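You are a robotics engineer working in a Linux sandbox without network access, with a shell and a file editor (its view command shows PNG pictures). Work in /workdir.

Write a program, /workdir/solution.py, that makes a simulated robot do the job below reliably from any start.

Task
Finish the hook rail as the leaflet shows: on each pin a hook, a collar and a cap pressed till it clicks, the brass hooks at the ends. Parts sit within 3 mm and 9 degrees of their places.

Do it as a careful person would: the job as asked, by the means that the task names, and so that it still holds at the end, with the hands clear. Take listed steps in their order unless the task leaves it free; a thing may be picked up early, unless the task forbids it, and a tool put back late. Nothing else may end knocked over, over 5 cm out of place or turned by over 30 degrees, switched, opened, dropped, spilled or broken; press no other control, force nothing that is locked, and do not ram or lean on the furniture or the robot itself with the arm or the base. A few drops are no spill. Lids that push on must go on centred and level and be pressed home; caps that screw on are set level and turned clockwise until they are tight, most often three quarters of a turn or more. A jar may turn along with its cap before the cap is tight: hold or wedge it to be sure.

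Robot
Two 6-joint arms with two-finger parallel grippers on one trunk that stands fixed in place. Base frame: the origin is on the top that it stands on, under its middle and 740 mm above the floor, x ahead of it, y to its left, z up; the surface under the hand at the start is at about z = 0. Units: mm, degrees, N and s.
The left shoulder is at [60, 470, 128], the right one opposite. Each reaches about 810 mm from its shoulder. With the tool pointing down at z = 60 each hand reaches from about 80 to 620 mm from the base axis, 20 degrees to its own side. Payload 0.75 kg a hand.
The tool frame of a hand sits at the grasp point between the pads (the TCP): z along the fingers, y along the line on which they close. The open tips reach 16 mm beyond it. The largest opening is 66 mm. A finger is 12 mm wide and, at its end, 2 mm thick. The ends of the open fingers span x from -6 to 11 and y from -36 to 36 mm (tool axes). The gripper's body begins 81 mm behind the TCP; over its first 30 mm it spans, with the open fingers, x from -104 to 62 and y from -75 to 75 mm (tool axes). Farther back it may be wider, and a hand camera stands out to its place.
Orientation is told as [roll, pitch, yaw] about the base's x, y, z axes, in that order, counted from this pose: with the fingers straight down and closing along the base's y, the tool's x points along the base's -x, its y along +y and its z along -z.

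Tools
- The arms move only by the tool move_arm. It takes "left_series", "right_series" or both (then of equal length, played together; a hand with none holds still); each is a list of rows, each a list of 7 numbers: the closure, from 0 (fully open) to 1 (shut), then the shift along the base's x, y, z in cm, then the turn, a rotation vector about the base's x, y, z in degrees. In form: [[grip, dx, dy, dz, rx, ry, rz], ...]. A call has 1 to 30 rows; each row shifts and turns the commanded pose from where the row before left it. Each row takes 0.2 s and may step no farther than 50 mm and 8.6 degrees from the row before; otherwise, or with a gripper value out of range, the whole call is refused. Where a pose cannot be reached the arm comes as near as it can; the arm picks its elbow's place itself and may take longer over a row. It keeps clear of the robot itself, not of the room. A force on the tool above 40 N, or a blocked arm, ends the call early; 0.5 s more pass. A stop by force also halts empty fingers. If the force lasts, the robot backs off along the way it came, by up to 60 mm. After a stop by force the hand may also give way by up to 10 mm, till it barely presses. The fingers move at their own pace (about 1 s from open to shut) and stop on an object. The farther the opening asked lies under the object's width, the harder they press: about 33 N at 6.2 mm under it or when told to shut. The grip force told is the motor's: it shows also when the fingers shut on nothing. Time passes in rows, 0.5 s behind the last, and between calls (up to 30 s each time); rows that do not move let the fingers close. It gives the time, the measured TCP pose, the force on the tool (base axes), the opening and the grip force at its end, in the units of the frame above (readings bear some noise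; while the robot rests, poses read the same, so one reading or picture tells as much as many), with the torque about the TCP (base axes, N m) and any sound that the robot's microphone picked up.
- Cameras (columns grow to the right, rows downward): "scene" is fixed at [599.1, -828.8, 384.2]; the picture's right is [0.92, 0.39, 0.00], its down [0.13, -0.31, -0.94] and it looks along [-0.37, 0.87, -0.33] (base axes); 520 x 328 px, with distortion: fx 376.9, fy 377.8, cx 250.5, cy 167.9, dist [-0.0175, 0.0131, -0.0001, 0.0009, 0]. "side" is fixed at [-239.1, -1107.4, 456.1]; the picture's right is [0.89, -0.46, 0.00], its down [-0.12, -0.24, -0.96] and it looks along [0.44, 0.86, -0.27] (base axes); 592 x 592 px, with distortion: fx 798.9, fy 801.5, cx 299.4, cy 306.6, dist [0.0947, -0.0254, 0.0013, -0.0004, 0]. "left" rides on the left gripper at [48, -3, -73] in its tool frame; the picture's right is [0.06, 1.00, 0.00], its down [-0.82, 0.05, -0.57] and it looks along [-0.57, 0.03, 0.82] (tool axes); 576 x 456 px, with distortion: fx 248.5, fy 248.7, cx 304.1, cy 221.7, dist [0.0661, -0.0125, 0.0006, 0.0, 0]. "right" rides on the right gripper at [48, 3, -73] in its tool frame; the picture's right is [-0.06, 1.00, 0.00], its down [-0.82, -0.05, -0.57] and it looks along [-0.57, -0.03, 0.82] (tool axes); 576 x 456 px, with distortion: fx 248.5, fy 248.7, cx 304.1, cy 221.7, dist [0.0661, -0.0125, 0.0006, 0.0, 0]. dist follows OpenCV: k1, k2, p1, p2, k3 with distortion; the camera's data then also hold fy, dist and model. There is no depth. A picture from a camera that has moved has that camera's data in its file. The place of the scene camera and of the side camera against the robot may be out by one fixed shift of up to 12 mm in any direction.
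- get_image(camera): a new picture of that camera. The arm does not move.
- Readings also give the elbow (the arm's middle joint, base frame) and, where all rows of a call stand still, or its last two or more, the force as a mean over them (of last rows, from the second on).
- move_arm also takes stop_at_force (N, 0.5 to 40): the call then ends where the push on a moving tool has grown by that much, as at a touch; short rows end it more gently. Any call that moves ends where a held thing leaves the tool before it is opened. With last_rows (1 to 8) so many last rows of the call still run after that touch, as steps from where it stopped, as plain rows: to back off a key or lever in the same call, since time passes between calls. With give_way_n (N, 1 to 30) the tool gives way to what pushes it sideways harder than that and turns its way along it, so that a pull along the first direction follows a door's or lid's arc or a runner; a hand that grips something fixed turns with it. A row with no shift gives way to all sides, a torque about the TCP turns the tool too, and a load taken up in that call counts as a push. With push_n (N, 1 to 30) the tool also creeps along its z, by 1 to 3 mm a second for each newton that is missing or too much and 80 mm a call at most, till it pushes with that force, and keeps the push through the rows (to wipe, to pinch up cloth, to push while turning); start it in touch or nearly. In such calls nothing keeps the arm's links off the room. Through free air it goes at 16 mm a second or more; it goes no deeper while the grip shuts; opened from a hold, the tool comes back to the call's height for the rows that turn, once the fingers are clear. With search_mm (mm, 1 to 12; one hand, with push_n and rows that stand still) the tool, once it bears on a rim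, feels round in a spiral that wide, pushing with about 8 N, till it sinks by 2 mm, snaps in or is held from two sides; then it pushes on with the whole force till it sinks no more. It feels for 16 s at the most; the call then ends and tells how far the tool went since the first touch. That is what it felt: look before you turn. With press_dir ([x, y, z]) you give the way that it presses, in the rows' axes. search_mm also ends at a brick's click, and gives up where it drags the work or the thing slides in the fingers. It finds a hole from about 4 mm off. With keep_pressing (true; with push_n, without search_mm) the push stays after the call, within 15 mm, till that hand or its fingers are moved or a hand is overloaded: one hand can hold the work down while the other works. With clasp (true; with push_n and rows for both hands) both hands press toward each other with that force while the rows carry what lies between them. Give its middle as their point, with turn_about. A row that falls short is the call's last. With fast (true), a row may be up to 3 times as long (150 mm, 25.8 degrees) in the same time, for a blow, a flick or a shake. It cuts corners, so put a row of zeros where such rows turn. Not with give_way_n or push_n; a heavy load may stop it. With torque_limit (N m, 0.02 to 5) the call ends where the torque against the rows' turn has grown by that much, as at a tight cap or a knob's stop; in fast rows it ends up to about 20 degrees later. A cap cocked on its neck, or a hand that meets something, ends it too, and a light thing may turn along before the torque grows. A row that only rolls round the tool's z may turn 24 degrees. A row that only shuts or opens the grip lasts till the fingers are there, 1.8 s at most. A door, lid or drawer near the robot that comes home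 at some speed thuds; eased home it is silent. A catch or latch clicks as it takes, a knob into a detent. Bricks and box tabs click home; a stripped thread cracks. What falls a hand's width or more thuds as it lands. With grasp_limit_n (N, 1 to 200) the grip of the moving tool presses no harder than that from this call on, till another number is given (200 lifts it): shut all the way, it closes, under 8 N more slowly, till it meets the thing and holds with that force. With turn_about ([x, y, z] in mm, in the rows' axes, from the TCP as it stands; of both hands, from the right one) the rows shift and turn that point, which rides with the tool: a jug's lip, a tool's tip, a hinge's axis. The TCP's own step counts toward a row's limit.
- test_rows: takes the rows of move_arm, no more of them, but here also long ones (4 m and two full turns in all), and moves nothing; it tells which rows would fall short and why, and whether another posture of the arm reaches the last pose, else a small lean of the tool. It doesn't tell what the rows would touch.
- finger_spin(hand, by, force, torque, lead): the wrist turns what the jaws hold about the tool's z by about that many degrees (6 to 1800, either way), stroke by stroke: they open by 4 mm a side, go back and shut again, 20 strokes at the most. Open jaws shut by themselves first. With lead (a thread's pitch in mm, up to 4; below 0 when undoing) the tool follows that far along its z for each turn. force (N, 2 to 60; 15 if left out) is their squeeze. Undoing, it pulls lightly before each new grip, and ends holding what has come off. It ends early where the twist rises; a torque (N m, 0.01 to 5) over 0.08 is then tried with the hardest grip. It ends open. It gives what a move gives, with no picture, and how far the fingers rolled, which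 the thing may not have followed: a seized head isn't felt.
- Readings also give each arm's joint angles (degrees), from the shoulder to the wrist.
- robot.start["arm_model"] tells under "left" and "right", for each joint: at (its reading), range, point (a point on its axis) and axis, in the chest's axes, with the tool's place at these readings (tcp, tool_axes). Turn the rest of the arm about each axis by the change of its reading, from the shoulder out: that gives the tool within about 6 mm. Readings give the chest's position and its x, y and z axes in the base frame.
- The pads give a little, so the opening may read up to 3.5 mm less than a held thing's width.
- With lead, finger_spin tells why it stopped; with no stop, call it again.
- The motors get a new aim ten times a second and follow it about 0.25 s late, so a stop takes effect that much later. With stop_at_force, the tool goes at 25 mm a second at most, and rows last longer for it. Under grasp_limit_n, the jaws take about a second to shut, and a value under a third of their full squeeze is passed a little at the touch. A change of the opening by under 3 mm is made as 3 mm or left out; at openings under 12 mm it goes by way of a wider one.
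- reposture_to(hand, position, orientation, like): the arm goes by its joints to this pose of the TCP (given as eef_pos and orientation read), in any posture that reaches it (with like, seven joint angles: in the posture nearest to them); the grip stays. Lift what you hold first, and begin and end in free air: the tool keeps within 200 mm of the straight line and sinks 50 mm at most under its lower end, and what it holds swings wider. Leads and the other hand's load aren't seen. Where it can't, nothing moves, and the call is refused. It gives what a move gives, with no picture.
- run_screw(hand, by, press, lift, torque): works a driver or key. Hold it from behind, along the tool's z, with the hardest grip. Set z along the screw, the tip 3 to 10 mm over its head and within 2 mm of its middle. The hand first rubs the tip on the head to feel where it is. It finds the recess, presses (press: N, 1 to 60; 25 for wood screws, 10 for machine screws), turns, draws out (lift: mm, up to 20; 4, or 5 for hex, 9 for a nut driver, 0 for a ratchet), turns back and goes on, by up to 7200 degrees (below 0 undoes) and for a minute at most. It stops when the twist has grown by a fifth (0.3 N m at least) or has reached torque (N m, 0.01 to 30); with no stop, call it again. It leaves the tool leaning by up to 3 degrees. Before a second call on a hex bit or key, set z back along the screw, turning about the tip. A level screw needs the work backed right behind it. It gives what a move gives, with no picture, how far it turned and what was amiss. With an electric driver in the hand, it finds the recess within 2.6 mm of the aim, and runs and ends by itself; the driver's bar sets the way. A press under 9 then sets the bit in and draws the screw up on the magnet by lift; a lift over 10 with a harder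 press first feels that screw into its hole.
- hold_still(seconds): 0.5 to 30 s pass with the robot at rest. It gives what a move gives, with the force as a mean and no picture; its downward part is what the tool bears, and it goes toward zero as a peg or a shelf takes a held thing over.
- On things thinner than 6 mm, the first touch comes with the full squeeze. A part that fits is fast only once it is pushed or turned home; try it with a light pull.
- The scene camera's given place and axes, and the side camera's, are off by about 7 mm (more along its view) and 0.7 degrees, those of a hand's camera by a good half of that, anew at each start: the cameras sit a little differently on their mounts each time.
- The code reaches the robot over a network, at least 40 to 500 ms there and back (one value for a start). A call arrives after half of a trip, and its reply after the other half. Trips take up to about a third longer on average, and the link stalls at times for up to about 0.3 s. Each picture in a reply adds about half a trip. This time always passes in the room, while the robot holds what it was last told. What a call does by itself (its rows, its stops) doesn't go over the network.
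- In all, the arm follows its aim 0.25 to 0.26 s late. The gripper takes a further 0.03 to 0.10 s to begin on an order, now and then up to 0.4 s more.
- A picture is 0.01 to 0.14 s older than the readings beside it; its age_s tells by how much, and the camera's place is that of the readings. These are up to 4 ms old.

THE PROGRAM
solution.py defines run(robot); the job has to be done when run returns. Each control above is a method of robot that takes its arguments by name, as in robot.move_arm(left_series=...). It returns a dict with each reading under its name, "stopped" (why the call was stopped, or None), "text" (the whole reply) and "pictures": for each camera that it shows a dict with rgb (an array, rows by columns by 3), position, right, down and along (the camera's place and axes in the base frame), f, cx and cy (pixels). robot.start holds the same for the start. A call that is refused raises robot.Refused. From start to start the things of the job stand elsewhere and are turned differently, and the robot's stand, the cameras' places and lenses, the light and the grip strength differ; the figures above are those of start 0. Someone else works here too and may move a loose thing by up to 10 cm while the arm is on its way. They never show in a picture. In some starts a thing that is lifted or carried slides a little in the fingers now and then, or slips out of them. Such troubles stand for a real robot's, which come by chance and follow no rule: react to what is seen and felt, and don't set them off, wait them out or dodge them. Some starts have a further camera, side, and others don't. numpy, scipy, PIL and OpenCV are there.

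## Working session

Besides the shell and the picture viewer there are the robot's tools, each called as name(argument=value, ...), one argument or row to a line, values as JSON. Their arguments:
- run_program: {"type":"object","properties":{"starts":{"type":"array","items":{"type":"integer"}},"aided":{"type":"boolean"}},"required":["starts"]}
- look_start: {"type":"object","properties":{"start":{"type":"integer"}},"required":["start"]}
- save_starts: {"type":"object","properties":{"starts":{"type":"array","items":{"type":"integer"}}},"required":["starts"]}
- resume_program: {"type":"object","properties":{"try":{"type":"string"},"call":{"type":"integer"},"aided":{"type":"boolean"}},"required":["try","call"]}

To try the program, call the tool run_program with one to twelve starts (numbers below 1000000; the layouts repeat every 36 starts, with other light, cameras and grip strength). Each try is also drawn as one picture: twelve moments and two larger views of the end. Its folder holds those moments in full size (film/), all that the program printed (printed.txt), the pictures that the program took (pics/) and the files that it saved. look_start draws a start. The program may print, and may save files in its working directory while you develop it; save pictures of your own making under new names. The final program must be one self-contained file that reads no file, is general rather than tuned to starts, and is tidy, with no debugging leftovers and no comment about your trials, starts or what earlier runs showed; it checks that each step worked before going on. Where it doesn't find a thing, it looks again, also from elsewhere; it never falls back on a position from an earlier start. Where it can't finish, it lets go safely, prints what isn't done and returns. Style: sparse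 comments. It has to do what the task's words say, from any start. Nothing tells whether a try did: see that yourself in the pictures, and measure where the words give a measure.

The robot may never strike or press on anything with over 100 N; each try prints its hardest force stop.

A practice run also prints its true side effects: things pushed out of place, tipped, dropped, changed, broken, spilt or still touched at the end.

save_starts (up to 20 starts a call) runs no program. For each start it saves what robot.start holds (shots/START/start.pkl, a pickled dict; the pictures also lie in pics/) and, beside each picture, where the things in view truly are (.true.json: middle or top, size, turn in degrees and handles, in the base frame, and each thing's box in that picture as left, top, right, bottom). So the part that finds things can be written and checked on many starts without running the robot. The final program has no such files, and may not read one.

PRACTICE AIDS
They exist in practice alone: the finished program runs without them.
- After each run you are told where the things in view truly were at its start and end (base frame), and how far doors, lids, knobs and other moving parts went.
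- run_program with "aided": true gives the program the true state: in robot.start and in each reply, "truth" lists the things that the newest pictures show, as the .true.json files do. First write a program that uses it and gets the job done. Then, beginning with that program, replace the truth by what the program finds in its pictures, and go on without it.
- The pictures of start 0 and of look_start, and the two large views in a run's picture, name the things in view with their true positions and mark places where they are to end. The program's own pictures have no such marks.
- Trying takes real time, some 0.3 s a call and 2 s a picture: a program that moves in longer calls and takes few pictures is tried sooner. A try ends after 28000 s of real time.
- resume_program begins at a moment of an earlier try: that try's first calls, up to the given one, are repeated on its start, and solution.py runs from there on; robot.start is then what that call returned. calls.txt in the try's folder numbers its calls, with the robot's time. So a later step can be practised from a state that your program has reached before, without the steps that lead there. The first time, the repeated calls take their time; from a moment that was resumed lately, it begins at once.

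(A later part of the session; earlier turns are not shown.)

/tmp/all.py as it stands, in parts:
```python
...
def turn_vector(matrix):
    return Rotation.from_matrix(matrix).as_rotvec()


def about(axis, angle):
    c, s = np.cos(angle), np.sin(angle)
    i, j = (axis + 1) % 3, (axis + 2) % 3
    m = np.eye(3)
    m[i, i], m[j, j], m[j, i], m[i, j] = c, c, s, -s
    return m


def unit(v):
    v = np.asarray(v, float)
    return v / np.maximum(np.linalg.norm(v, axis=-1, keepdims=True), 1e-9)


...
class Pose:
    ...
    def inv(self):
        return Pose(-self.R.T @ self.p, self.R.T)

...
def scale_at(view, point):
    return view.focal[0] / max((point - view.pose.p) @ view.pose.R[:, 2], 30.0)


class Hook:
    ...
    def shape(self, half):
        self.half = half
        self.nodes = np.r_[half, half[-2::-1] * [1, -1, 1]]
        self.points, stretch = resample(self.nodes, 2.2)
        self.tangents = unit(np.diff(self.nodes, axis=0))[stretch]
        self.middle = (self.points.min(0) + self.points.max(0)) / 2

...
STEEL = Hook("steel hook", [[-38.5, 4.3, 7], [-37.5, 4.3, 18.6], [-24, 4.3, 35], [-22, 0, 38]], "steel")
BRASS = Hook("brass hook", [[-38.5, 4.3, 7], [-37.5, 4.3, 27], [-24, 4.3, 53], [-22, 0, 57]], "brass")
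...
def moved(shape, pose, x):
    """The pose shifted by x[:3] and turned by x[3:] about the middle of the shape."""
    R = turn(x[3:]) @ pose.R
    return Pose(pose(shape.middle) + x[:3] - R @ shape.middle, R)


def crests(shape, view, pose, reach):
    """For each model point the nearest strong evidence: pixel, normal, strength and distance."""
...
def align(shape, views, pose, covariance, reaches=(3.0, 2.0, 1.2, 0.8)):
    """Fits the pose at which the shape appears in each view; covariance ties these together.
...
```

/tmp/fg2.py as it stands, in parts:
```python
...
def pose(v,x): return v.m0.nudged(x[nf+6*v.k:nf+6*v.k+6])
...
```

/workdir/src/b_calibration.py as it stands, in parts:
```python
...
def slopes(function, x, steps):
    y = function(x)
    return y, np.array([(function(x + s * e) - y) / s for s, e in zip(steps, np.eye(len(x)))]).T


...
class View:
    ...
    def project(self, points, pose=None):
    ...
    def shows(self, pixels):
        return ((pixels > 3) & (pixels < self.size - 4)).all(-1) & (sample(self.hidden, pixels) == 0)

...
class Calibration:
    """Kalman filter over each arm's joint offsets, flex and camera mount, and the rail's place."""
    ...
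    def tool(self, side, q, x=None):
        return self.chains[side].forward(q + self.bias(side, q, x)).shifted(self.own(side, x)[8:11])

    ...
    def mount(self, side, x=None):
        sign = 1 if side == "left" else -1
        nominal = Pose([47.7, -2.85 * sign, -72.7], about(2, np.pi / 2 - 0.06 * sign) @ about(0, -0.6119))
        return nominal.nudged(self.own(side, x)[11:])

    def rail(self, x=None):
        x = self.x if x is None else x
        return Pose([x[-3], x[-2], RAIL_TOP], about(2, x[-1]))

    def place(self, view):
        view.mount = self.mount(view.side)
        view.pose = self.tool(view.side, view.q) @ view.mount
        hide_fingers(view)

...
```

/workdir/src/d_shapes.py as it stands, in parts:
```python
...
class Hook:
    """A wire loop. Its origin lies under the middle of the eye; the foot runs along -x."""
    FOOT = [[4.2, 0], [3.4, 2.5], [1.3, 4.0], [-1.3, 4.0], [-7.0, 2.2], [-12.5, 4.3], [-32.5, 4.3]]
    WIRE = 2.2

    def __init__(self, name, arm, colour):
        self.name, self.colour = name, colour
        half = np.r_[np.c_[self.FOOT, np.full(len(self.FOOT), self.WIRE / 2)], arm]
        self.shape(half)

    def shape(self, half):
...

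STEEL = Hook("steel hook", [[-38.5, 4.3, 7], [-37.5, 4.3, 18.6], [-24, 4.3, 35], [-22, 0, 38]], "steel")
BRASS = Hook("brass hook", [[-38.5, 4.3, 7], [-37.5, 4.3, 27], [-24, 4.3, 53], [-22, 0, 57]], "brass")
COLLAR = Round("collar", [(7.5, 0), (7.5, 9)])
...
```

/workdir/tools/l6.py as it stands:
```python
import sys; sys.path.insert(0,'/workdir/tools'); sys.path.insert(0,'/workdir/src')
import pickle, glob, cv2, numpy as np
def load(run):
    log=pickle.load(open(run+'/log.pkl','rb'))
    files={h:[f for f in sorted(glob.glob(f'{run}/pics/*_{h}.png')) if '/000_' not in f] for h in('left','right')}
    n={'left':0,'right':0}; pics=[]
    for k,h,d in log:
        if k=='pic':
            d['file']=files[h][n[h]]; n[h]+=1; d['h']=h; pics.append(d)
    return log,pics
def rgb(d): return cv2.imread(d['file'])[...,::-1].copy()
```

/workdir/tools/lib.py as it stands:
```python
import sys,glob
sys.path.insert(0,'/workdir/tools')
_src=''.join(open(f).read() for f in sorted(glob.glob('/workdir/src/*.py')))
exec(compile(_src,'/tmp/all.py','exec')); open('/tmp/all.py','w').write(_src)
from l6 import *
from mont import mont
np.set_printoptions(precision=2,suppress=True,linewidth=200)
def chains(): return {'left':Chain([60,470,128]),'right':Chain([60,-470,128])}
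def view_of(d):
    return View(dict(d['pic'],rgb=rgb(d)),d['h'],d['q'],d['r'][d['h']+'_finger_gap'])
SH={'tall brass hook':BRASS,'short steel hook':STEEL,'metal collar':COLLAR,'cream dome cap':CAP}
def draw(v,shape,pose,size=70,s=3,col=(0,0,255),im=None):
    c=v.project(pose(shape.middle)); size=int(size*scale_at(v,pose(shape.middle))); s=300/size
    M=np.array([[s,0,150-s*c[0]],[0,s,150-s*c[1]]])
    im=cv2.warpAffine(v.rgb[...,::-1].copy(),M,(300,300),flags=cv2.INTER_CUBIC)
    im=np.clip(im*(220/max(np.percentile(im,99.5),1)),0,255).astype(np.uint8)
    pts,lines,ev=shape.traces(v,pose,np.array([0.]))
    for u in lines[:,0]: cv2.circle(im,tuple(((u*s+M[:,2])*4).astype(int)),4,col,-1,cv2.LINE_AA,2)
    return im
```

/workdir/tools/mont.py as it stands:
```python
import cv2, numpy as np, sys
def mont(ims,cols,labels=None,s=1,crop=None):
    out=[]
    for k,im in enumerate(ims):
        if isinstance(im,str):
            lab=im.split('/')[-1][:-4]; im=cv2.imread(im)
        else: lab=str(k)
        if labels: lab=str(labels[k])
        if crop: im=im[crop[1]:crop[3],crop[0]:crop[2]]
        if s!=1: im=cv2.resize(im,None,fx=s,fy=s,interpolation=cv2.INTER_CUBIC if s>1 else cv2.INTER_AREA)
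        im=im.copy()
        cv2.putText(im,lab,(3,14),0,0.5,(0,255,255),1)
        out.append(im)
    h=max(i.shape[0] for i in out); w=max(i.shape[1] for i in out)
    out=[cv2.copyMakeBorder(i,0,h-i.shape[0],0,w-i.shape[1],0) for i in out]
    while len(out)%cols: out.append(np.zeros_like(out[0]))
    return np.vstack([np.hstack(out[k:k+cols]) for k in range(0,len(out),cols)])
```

View /tmp/m.png

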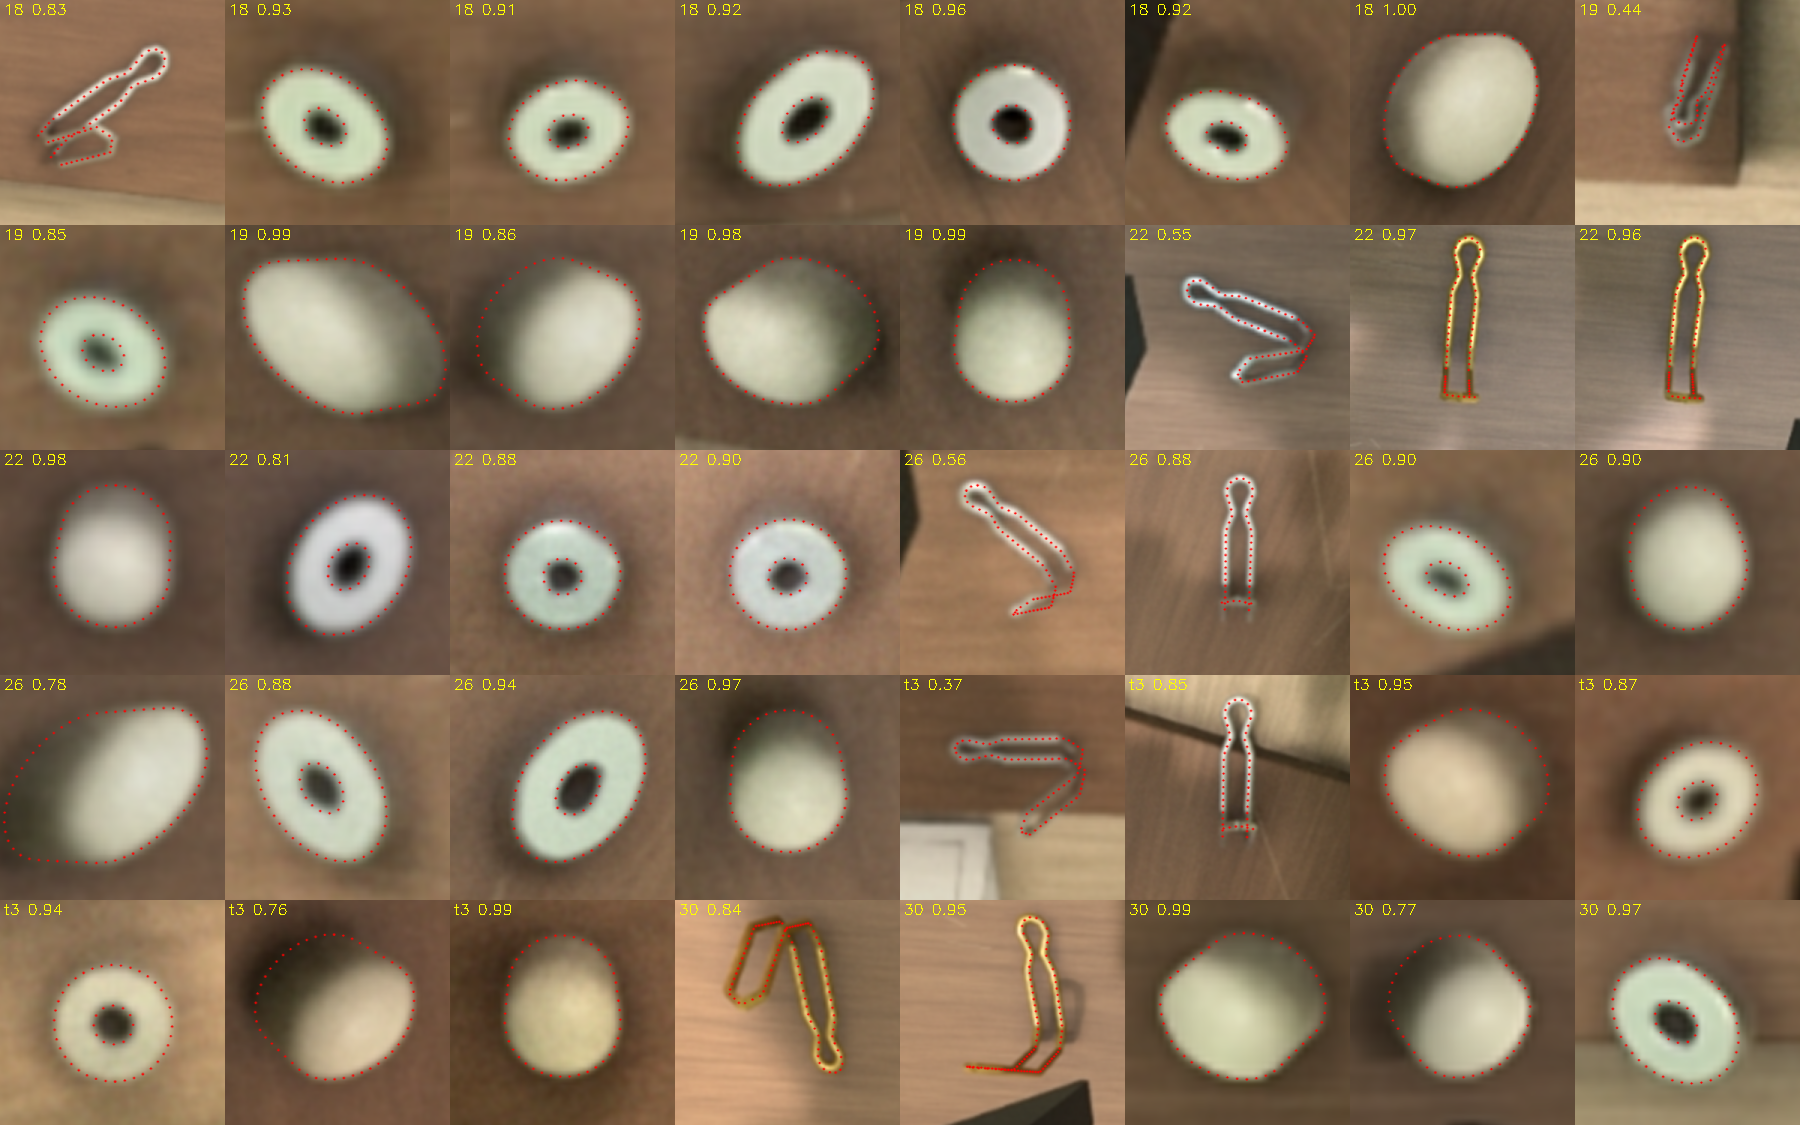

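```bash
cd /workdir; cat > /tmp/t2.py <<'E'
import sys; sys.path.insert(0,'tools')
from lib import *
C=pickle.load(open('/tmp/cal.pkl','rb')); OBS=pickle.load(open('/tmp/obs.pkl','rb'))
cache={}
def getview(run,n):
    if run not in cache: cache[run]=load(run)[1]
    cal=Calibration(chains()); cal.x,cal.P=C[run]; v=view_of(cache[run][n]); cal.place(v); v.rgb=v.rgb.astype(np.float16); v.red=v.light=v.bright=None; return v
L={}
for nm in('tall brass hook','short steel hook'):
    O=sorted([o for o in OBS if o['name']==nm and o['share']>0.6],key=lambda o:o['dist'])[:75]
    for o in O: o['v']=getview(o['run'],o['n']); o['sh']=SH[nm]; o['v'].rgb=None
    L[nm]=O; print(nm,O[0]['dist'],O[-1]['dist'])
O=sum(L.values(),[])
# params: eye radius, neck x,y, shoulder x, y, foot end x ; steel: 4 nodes; brass 4 nodes
x=np.array([4.2,-7,2.2,-12.5,4.3,-32.5, -38.5,7,-37.5,18.6,-24,35,4.3,-22,38, -38.5,7,-37.5,27,-24,53,4.3,-22,57,-1.3,4.0])
def build(x):
    r=x[0]; out=[]
    foot=[[r,0],[r*.866,r*.5],[r*.5,r*.866],[0,r],[x[24],x[25]],[x[1],x[2]],[x[3],x[4]],[x[5],x[4]]]
    for a in(x[6:15],x[15:24]):
        out.append(np.r_[np.c_[foot,np.full(8,1.1)],[[a[0],x[4],a[1]],[a[2],x[4],a[3]],[a[4],a[6],a[5]],[a[7],0,a[8]]]])
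    return dict(zip((STEEL,BRASS),out))
x[24:26]=-2.1,3.6
x0=x.copy()
def full(h): return np.r_[h,h[-2::-1]*[1,-1,1]]
for it in range(8):
    B=build(x)
    for sh in B: sh.shape(B[sh])
    N=np.eye(len(x))/9; g=-(x-x0)/9; tot=[]
    for o in O:
        sh=o['sh']; v=o['v']
        cov=np.diag(np.r_[5,5,1.5,.01,.01,.05]**2)
        o['pose']=Pose([*o['pose'].p[:2],o['pose'].p[2]],o['pose'].R)
        base=Pose([*o['pose'].p[:2],o['P'].p[2]+1.4],about(2,np.arctan2(o['pose'].R[1,0],o['pose'].R[0,0])))
        ray=o['pose'].p-v.pose.p; base.p=v.pose.p+ray*(base.p[2]-v.pose.p[2])/ray[2]
        ps,shares,pr=align(sh,[v],base,cov,(1.5,1)); o['pose']=P=ps[0]; tot.append(shares[0])
        sc=scale_at(v,P.p); span=np.ceil(max(2.0,(2.5 if it<3 else 1.3)*sc))
        pts,pix,nor,st,dist=crests(sh,v,P,span)
        # interpolation weights
        nodes=sh.nodes; Wt=[]
        for p in pts:
            a,b=nodes[:-1],nodes[1:]; t=np.clip(((p-a)*(b-a)).sum(1)/((b-a)**2).sum(1),0,1); k=np.linalg.norm(a+t[:,None]*(b-a)-p,axis=1).argmin()
            w=np.zeros(len(nodes)); w[k]=1-t[k]; w[k+1]=t[k]; Wt.append(w)
        Wt=np.array(Wt)
        u=v.project(P(pts)); D=np.linalg.norm(u[:,None]-u,axis=2); far=np.linalg.norm(pts[:,None]-pts,axis=2)>6
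        st=st*~((D<3.2*sc)&far).any(1)
        f=lambda y:((v.project(moved(sh,P,y[:6])(Wt@full(build(y[6:])[sh])))-pix)*nor).sum(1)
        r,J=slopes(f,np.r_[np.zeros(6),x],np.r_[[1e-3]*(6+len(x))])
        w=st/(1+(2*r/span)**2)**2/0.36
        H=J.T@(J*w[:,None]); b=-J.T@(w*r); I=np.linalg.inv(cov); H[:6,:6]+=I; b[:6]-=I@np.r_[P(sh.middle)-base(sh.middle),turn_vector(P.R@base.R.T)]
        K=H[6:,:6]@np.linalg.inv(H[:6,:6]); N+=H[6:,6:]-K@H[:6,6:]; g+=b[6:]-K@b[:6]
    x=x+np.linalg.solve(N,g); print(np.mean(tot[:75]).round(3),np.mean(tot[75:]).round(3),x,flush=True)
print(np.sqrt(np.diag(np.linalg.inv(N))))
B=build(x); print(B[STEEL].round(1).tolist()); print(B[BRASS].round(1).tolist())
cv2.imwrite('/tmp/m.png',mont([draw(getview(o['run'],o['n']),o['sh'],o['pose']) for o in O[10:70:7]+O[75:150:8]][:18],6))
E
time python /tmp/t2.py
```

```text
tall brass hook 142.6336427639027 228.03497249438522
short steel hook 144.1947766814364 289.93850203273666
0.808 0.731 [  3.83  -6.17   2.12 -12.3    4.23 -30.62 -36.96   7.99 -36.44  18.36 -24.29  33.96   4.36 -22.03  37.59 -36.66   8.66 -35.8   28.54 -23.74  52.07   4.3  -21.6   56.62  -2.     3.36]
0.877 0.773 [  3.82  -6.16   2.2  -12.34   4.22 -30.37 -36.84   7.94 -36.04  18.87 -23.98  34.26   4.25 -22.28  37.2  -36.39   8.68 -35.54  28.82 -23.74  51.83   4.35 -21.49  56.04   2.1    4.38]
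0.864 0.763 [  3.73  -6.69   2.39 -12.34   4.23 -30.56 -37.02   8.01 -35.93  19.1  -24.01  34.31   4.14 -22.19  37.58 -36.49   8.98 -35.57  29.03 -23.58  52.44   4.3  -21.84  55.68   6.94   5.14]
0.779 0.687 [  3.62  -6.91   2.35 -12.56   4.24 -30.41 -37.04   7.75 -36.36  18.79 -24.22  34.38   4.24 -22.47  37.39 -36.67   8.67 -35.65  29.24 -23.93  52.03   4.31 -21.71  55.96  -1.59   3.09]
0.876 0.762 [  3.79  -6.43   2.18 -11.98   4.23 -30.02 -37.01   7.8  -35.98  19.03 -23.99  34.41   4.21 -22.17  37.54 -36.43   8.76 -35.47  29.14 -23.56  52.33   4.29 -21.6   55.85  -2.04   3.35]
0.881 0.776 [  3.81  -6.49   2.19 -11.95   4.23 -29.95 -37.02   7.77 -35.92  19.1  -23.94  34.44   4.2  -22.16  37.5  -36.39   8.7  -35.45  29.1  -23.51  52.3    4.29 -21.62  55.77   3.05   4.49]
0.851 0.745 [  3.74  -6.71   2.29 -12.18   4.23 -30.06 -37.14   7.89 -35.97  19.14 -24.01  34.47   4.19 -22.22  37.53 -36.48   8.84 -35.52  29.18 -23.59  52.32   4.28 -21.73  55.84 -12.96   0.38]
0.774 0.676 [  3.75  -7.01   2.37 -12.09   4.23 -30.06 -37.19   7.95 -36.02  19.13 -24.03  34.5    4.19 -22.25  37.47 -36.45   8.81 -35.49  29.11 -23.53  52.27   4.29 -21.69  55.83  -9.84   1.6 ]
[0.02 0.11 0.03 0.15 0.01 0.12 0.31 0.36 0.18 0.31 0.16 0.25 0.07 0.13 0.27 0.08 0.2  0.08 0.18 0.1  0.22 0.03 0.11 0.25 2.8  0.73]
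[[3.7, 0.0, 1.1], [3.2, 1.9, 1.1], [1.9, 3.2, 1.1], [0.0, 3.7, 1.1], [-9.8, 1.6, 1.1], [-7.0, 2.4, 1.1], [-12.1, 4.2, 1.1], [-30.1, 4.2, 1.1], [-37.2, 4.2, 7.9], [-36.0, 4.2, 19.1], [-24.0, 4.2, 34.5], [-22.3, 0.0, 37.5]]
[[3.7, 0.0, 1.1], [3.2, 1.9, 1.1], [1.9, 3.2, 1.1], [0.0, 3.7, 1.1], [-9.8, 1.6, 1.1], [-7.0, 2.4, 1.1], [-12.1, 4.2, 1.1], [-30.1, 4.2, 1.1], [-36.5, 4.2, 8.8], [-35.5, 4.2, 29.1], [-23.5, 4.3, 52.3], [-21.7, 0.0, 55.8]]Traceback (most recent call last):
  File "/tmp/t2.py", line 54, in <module>
    cv2.imwrite('/tmp/m.png',mont([draw(getview(o['run'],o['n']),o['sh'],o['pose']) for o in O[10:70:7]+O[75:150:8]][:18],6))
                                   ~~~~^^^^^^^^^^^^^^^^^^^^^^^^^^^^^^^^^^^^^^^^^^^^
  File "/workdir/tools/lib.py", line 15, in draw
    im=cv2.warpAffine(v.rgb[...,::-1].copy(),M,(300,300),flags=cv2.INTER_CUBIC)
cv2.error: OpenCV(4.12.0) /io/opencv/modules/imgproc/src/imgwarp.cpp:1807: error: (-215:Assertion failed) ifunc != 0 in function 'remap'


real	0m28.403s
user	0m27.117s
sys	0m1.400s
```

View /tmp/m.png

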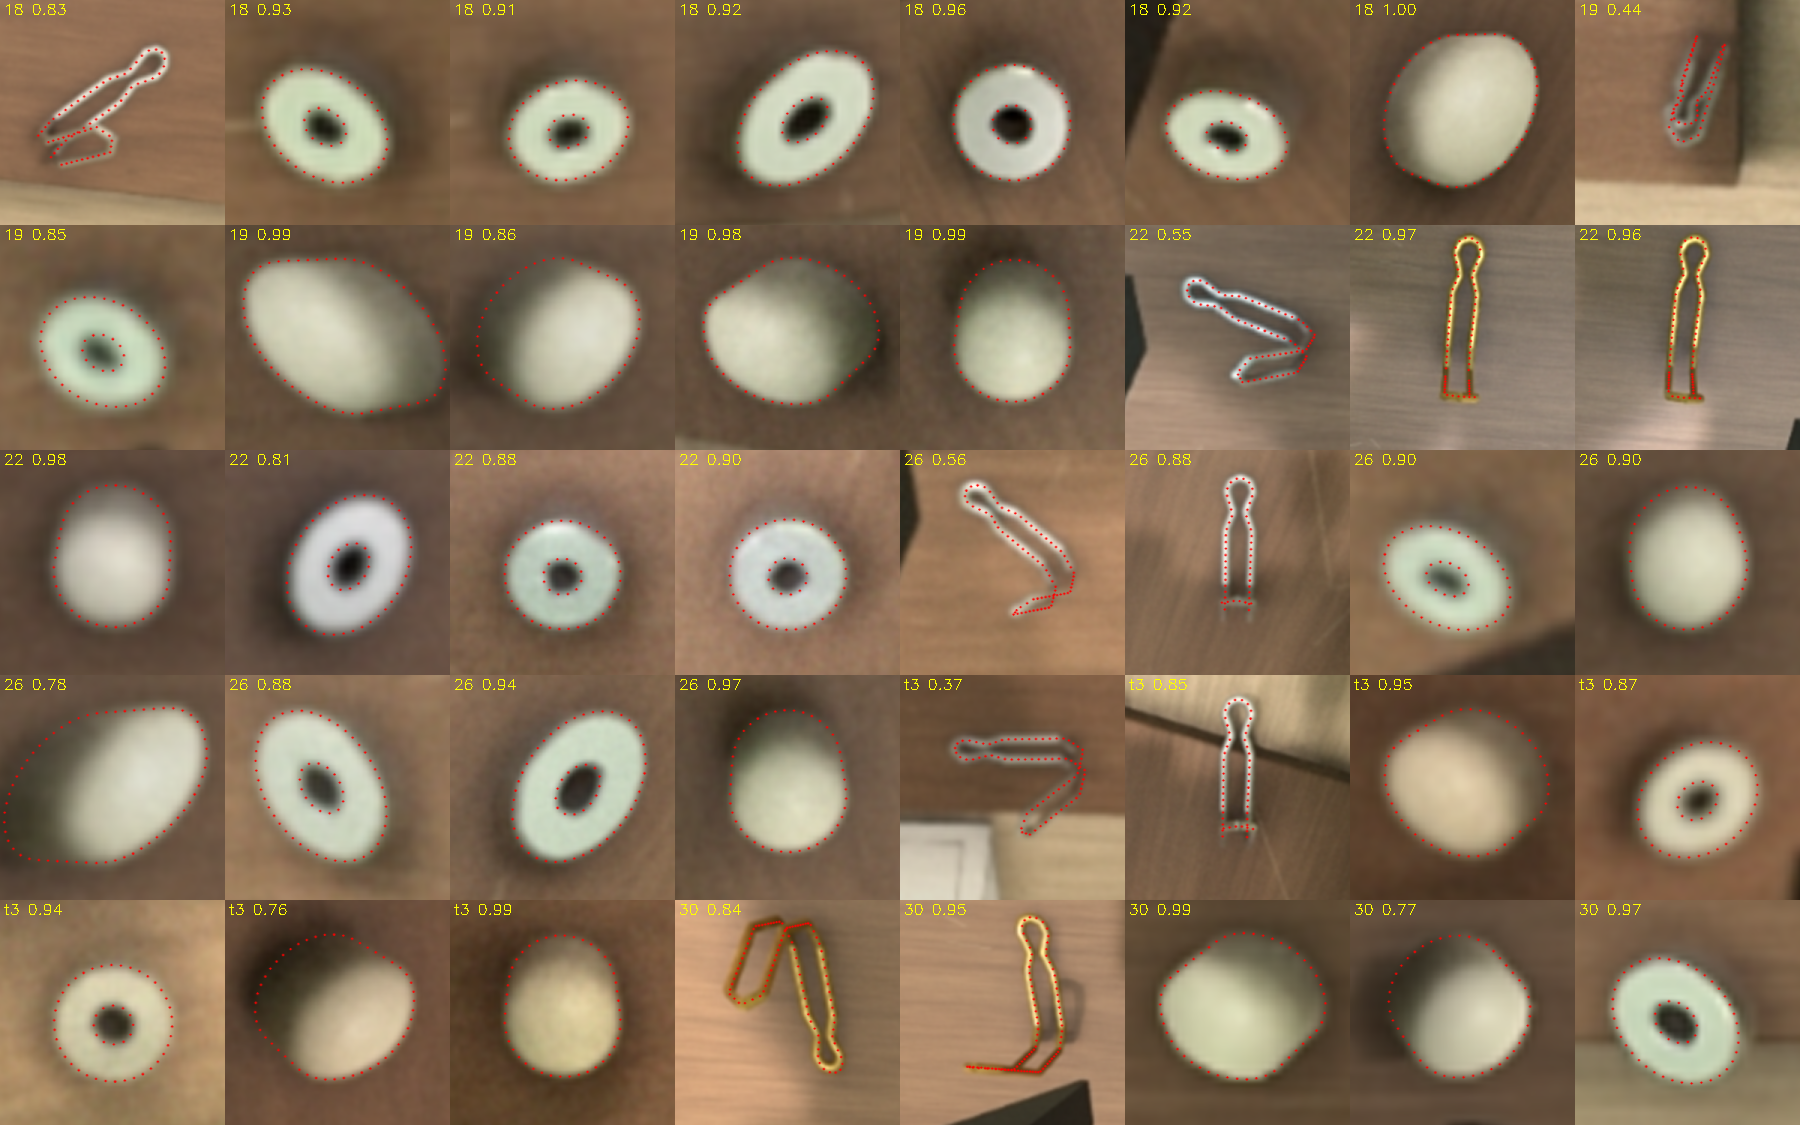

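```bash
cd /workdir; python - <<'E'
p='/workdir/src/d_shapes.py'; s=open(p).read()
s=s.replace('''    FOOT = [[4.2, 0], [3.4, 2.5], [1.3, 4.0], [-1.3, 4.0], [-7.0, 2.2], [-12.5, 4.3], [-32.5, 4.3]]''','''    FOOT = [[3.8, 0], [3.3, 1.9], [1.9, 3.3], [0, 3.8], [-2, 3.35], [-6.45, 2.2], [-12, 4.23], [-30, 4.23]]''')
s=s.replace("[[-38.5, 4.3, 7], [-37.5, 4.3, 18.6], [-24, 4.3, 35], [-22, 0, 38]]","[[-37, 4.23, 7.8], [-36, 4.23, 19.1], [-24, 4.23, 34.4], [-22.2, 0, 37.5]]")
s=s.replace("[[-38.5, 4.3, 7], [-37.5, 4.3, 27], [-24, 4.3, 53], [-22, 0, 57]]","[[-36.4, 4.23, 8.7], [-35.5, 4.23, 29.1], [-23.5, 4.23, 52.3], [-21.6, 0, 55.8]]")
open(p,'w').write(s)
E
cat > /tmp/t3.py <<'E'
import sys; sys.path.insert(0,'tools')
from lib import *
C=pickle.load(open('/tmp/cal.pkl','rb')); OBS=pickle.load(open('/tmp/obs.pkl','rb'))
from collections import defaultdict
for run in C:
    cal=Calibration(chains()); cal.x,cal.P=C[run]
    G=defaultdict(list)
    for o in OBS:
        if o['run']==run and o['share']>0.7 and o['name'] in('metal collar','tall brass hook','short steel hook'): G[o['h'],o['name'],tuple(o['c'])].append(o)
    print(run[-2:],'rail',cal.x[-3:].round(1))
    for (h,nm,c),O in G.items():
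        if len(O)<3: continue
        pt=np.array([0,0,9.]) if 'collar' in nm else np.array([-12,0,1.1])
        A=np.zeros((3,3)); b=np.zeros(3); R=[]
        for o in O:
            cam=cal.tool(h,o['q'])@cal.mount(h); X=cam(o['rel'](pt)); d=unit(X-cam.p); M=(np.eye(3)-np.outer(d,d))/o['dist']**2; A+=M; b+=M@cam.p; R.append((cam.p,d,X))
        X=np.linalg.solve(A,b); res=[np.linalg.norm(np.cross(X-p,d)) for p,d,_ in R]
        near=min(range(len(O)),key=lambda k:O[k]['dist'])
        print('   ',h[0],nm[:7],np.array(c).astype(int),len(O),'err',X-O[0]['P'](pt),'res %.2f'%np.mean(res),'single z %.1f at %d'%((R[near][2]-O[0]['P'](pt))[2],O[near]['dist']))
E
python /tmp/t3.py | head -64
```

```text
18 rail [367.8  59.1   0. ]
    l tall br [309 410  47] 4 err [ 1.87 -1.49  1.41] res 0.83 single z -1.3 at 145
    l tall br [309 340  47] 3 err [ 2.15 -0.63  2.6 ] res 0.41 single z -2.2 at 147
    l short s [486 390  38] 4 err [ 2.9  -1.47  2.16] res 0.37 single z -3.1 at 156
    r metal c [ 420 -207   23] 4 err [ 4.05 -0.39  0.15] res 0.32 single z 3.4 at 232
    r metal c [ 410 -362   23] 4 err [ 5.08 -0.1   0.22] res 0.23 single z 2.2 at 139
    r metal c [ 500 -235   23] 4 err [4.85 0.54 0.4 ] res 0.23 single z 2.4 at 148
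    r metal c [ 503 -293   23] 3 err [5.05 0.6  0.31] res 0.22 single z 3.4 at 227
    r metal c [ 425 -250   23] 3 err [ 4.98 -0.38  0.46] res 0.34 single z 2.0 at 175
19 rail [372.3 -38.1   0. ]
    r metal c [ 426 -294   23] 9 err [8.6  2.44 0.3 ] res 0.39 single z 4.3 at 140
    r metal c [ 446 -377   23] 3 err [ 9.6   2.63 -0.9 ] res 0.31 single z 1.6 at 139
    r metal c [ 407 -439   23] 4 err [9.69 2.38 0.03] res 0.36 single z 3.9 at 140
22 rail [309.2 -40.3   0. ]
    l short s [346 273  38] 3 err [-5.86  1.02  0.2 ] res 0.30 single z -1.9 at 155
    l tall br [259 240  47] 5 err [-7.38 -0.74  1.14] res 0.82 single z -0.5 at 142
    l tall br [259 310  47] 5 err [-7.31 -0.82  1.89] res 0.85 single z -0.6 at 143
    l short s [432 233  38] 5 err [-5.67 -0.89  0.4 ] res 0.52 single z -1.3 at 154
    l short s [439 329  38] 3 err [-5.21  2.35 -2.26] res 0.13 single z -2.3 at 151
    r metal c [ 372 -358   23] 3 err [-3.07  0.52 -0.52] res 0.36 single z 1.3 at 131
    r metal c [ 420 -342   23] 6 err [-2.84  1.03  0.46] res 0.34 single z 4.7 at 145
    r metal c [ 428 -389   23] 7 err [-2.54  0.86  0.28] res 0.36 single z 1.4 at 124
    r metal c [ 441 -435   23] 6 err [-2.42  0.99  0.54] res 0.40 single z 3.7 at 133
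26 rail [363.9  62.6   0. ]
    l short s [430 285  38] 3 err [-1.64  3.27  0.9 ] res 0.23 single z -1.1 at 150
    l tall br [309 340  47] 5 err [-3.2   2.08  1.45] res 0.70 single z -2.3 at 150
    l tall br [309 410  47] 4 err [-2.49  2.27  1.83] res 0.75 single z -3.8 at 149
    r metal c [ 421 -190   23] 4 err [ 0.09  3.14 -0.19] res 0.15 single z 4.5 at 231
    r metal c [ 450 -227   23] 6 err [ 0.47  3.13 -0.2 ] res 0.14 single z 1.0 at 143
    r metal c [ 410 -290   23] 7 err [ 0.67  2.96 -0.36] res 0.19 single z 0.3 at 137
    r metal c [ 465 -260   23] 7 err [ 0.6   3.13 -0.31] res 0.10 single z 2.6 at 151
    r metal c [ 479 -355   23] 4 err [ 0.94  3.2  -0.18] res 0.24 single z 2.8 at 139
t3 rail [372.5  60.9   0. ]
    r metal c [ 425 -186   23] 5 err [ 8.71  1.04 -0.67] res 0.26 single z 1.6 at 146
    r metal c [ 465 -260   23] 5 err [ 8.87  1.05 -0.12] res 0.48 single z 1.5 at 146
    r metal c [ 388 -286   23] 7 err [8.7  0.89 0.2 ] res 0.28 single z 2.4 at 135
    r metal c [ 535 -224    5] 7 err [9.17 1.4  0.05] res 0.27 single z -2.4 at 150
30 rail [366.5  59.5  -0. ]
    l tall br [309 410  47] 4 err [ 3.74 -0.93  1.83] res 1.48 single z -4.5 at 161
    l tall br [309 340  47] 3 err [3.28 0.24 3.5 ] res 0.77 single z -2.4 at 162
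    r metal c [ 388 -243   23] 5 err [ 1.28 -0.66 -1.18] res 0.63 single z -0.4 at 136
    r metal c [ 432 -346   23] 4 err [ 0.52 -0.61  0.76] res 0.43 single z -1.4 at 141
    r metal c [ 496 -202   23] 6 err [ 0.95 -0.62  0.25] res 0.47 single z -3.2 at 125
    r metal c [ 510 -248   23] 5 err [ 0.62 -0.68 -0.41] res 0.44 single z 0.5 at 135
    r metal c [ 475 -354   23] 4 err [ 0.44 -0.35  0.59] res 0.53 single z 1.9 at 162
35 rail [364.6  58.1  -0. ]
    l tall br [309 410  47] 3 err [-0.02 -2.68  1.42] res 0.80 single z -1.8 at 149
    l tall br [309 340  47] 3 err [ 0.1  -2.22  4.47] res 1.07 single z -1.6 at 149
    r metal c [ 436 -247   23] 9 err [-0.89 -1.84  1.25] res 0.25 single z 1.3 at 136
    r metal c [ 448 -359   23] 6 err [-1.15 -1.35  1.36] res 0.40 single z 1.1 at 138
    r metal c [ 504 -218   23] 5 err [-0.79 -1.95  1.22] res 0.42 single z 1.0 at 153
    r metal c [ 508 -272   23] 6 err [-0.87 -1.79  1.77] res 0.36 single z -0.6 at 155
t5 rail [362.7  12.9   0. ]
    l tall br [309 360  47] 4 err [-3.11  2.19  1.81] res 1.19 single z -1.6 at 148
    l short s [489 412  38] 3 err [-1.94  2.43  0.36] res 0.57 single z -3.5 at 157
    r metal c [ 410 -235   23] 7 err [-0.72  3.18  0.38] res 0.47 single z 3.9 at 145
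    r metal c [ 439 -316   23] 7 err [0.25 3.31 1.11] res 0.43 single z 0.6 at 139
    r metal c [ 419 -411   23] 4 err [0.65 3.05 1.38] res 0.22 single z 4.6 at 145
    r metal c [ 465 -370   23] 7 err [0.53 3.3  1.3 ] res 0.37 single z 4.0 at 145
    r metal c [ 534 -256    5] 4 err [0.28 3.31 0.99] res 0.25 single z 0.1 at 159
t6 rail [362.9  63.5   0. ]
    l tall br [309 340  47] 4 err [-5.    3.06  0.9 ] res 0.70 single z -2.9 at 146
    l tall br [309 410  47] 4 err [-5.18  2.79  1.24] res 1.01 single z -3.0 at 144
    r metal c [ 431 -242   23] 9 err [0.39 4.19 0.06] res 0.24 single z 1.2 at 137
```

```bash
cd /workdir; cat > /tmp/t4.py <<'E'
import sys; sys.path.insert(0,'tools')
from lib import *
C=pickle.load(open('/tmp/cal.pkl','rb'))
ims=[]
for run,z in(('runs/006_start3',18),('runs/006_start22',18),('runs/006_start18',0),('runs/006_start19',0)):
    log,pics=load(run); cal=Calibration(chains()); cal.x,cal.P=C[run]
    X,Y=np.meshgrid(np.arange(-190,250,1.),np.arange(620,-680,-1.),indexing='ij'); rail=cal.rail()
    P=rail(np.stack([X,Y,0*X+z-34],-1)); out=np.zeros(X.shape+(3,),np.uint8); best=np.zeros(X.shape)
    for d in pics:
        v=view_of(d); cal.place(v); u=v.project(P); ray=P-v.pose.p; w=-unit(ray)[...,2]*v.shows(u)*((ray@v.pose.R[:,2])>30)*(0.8 if d['tag'] not in('rail','survey') else 1)
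        im=cv2.remap(cv2.imread(d['file']),*u.astype(np.float32).transpose(2,0,1),cv2.INTER_LINEAR)
        m=w>best+1e-3; out[m]=im[m]; best[m]=w[m]
    for x in(-150,150,170,200): out[x+190,::6]=(255,255,0)
    for y in(-430,-190,190,430): out[::6,620-y]=(255,255,0)
    ims.append(out[::-1].copy())
cv2.imwrite('/tmp/m.png',mont(ims,1,s=1))
E
python /tmp/t4.py
```

```text
(no output)
```

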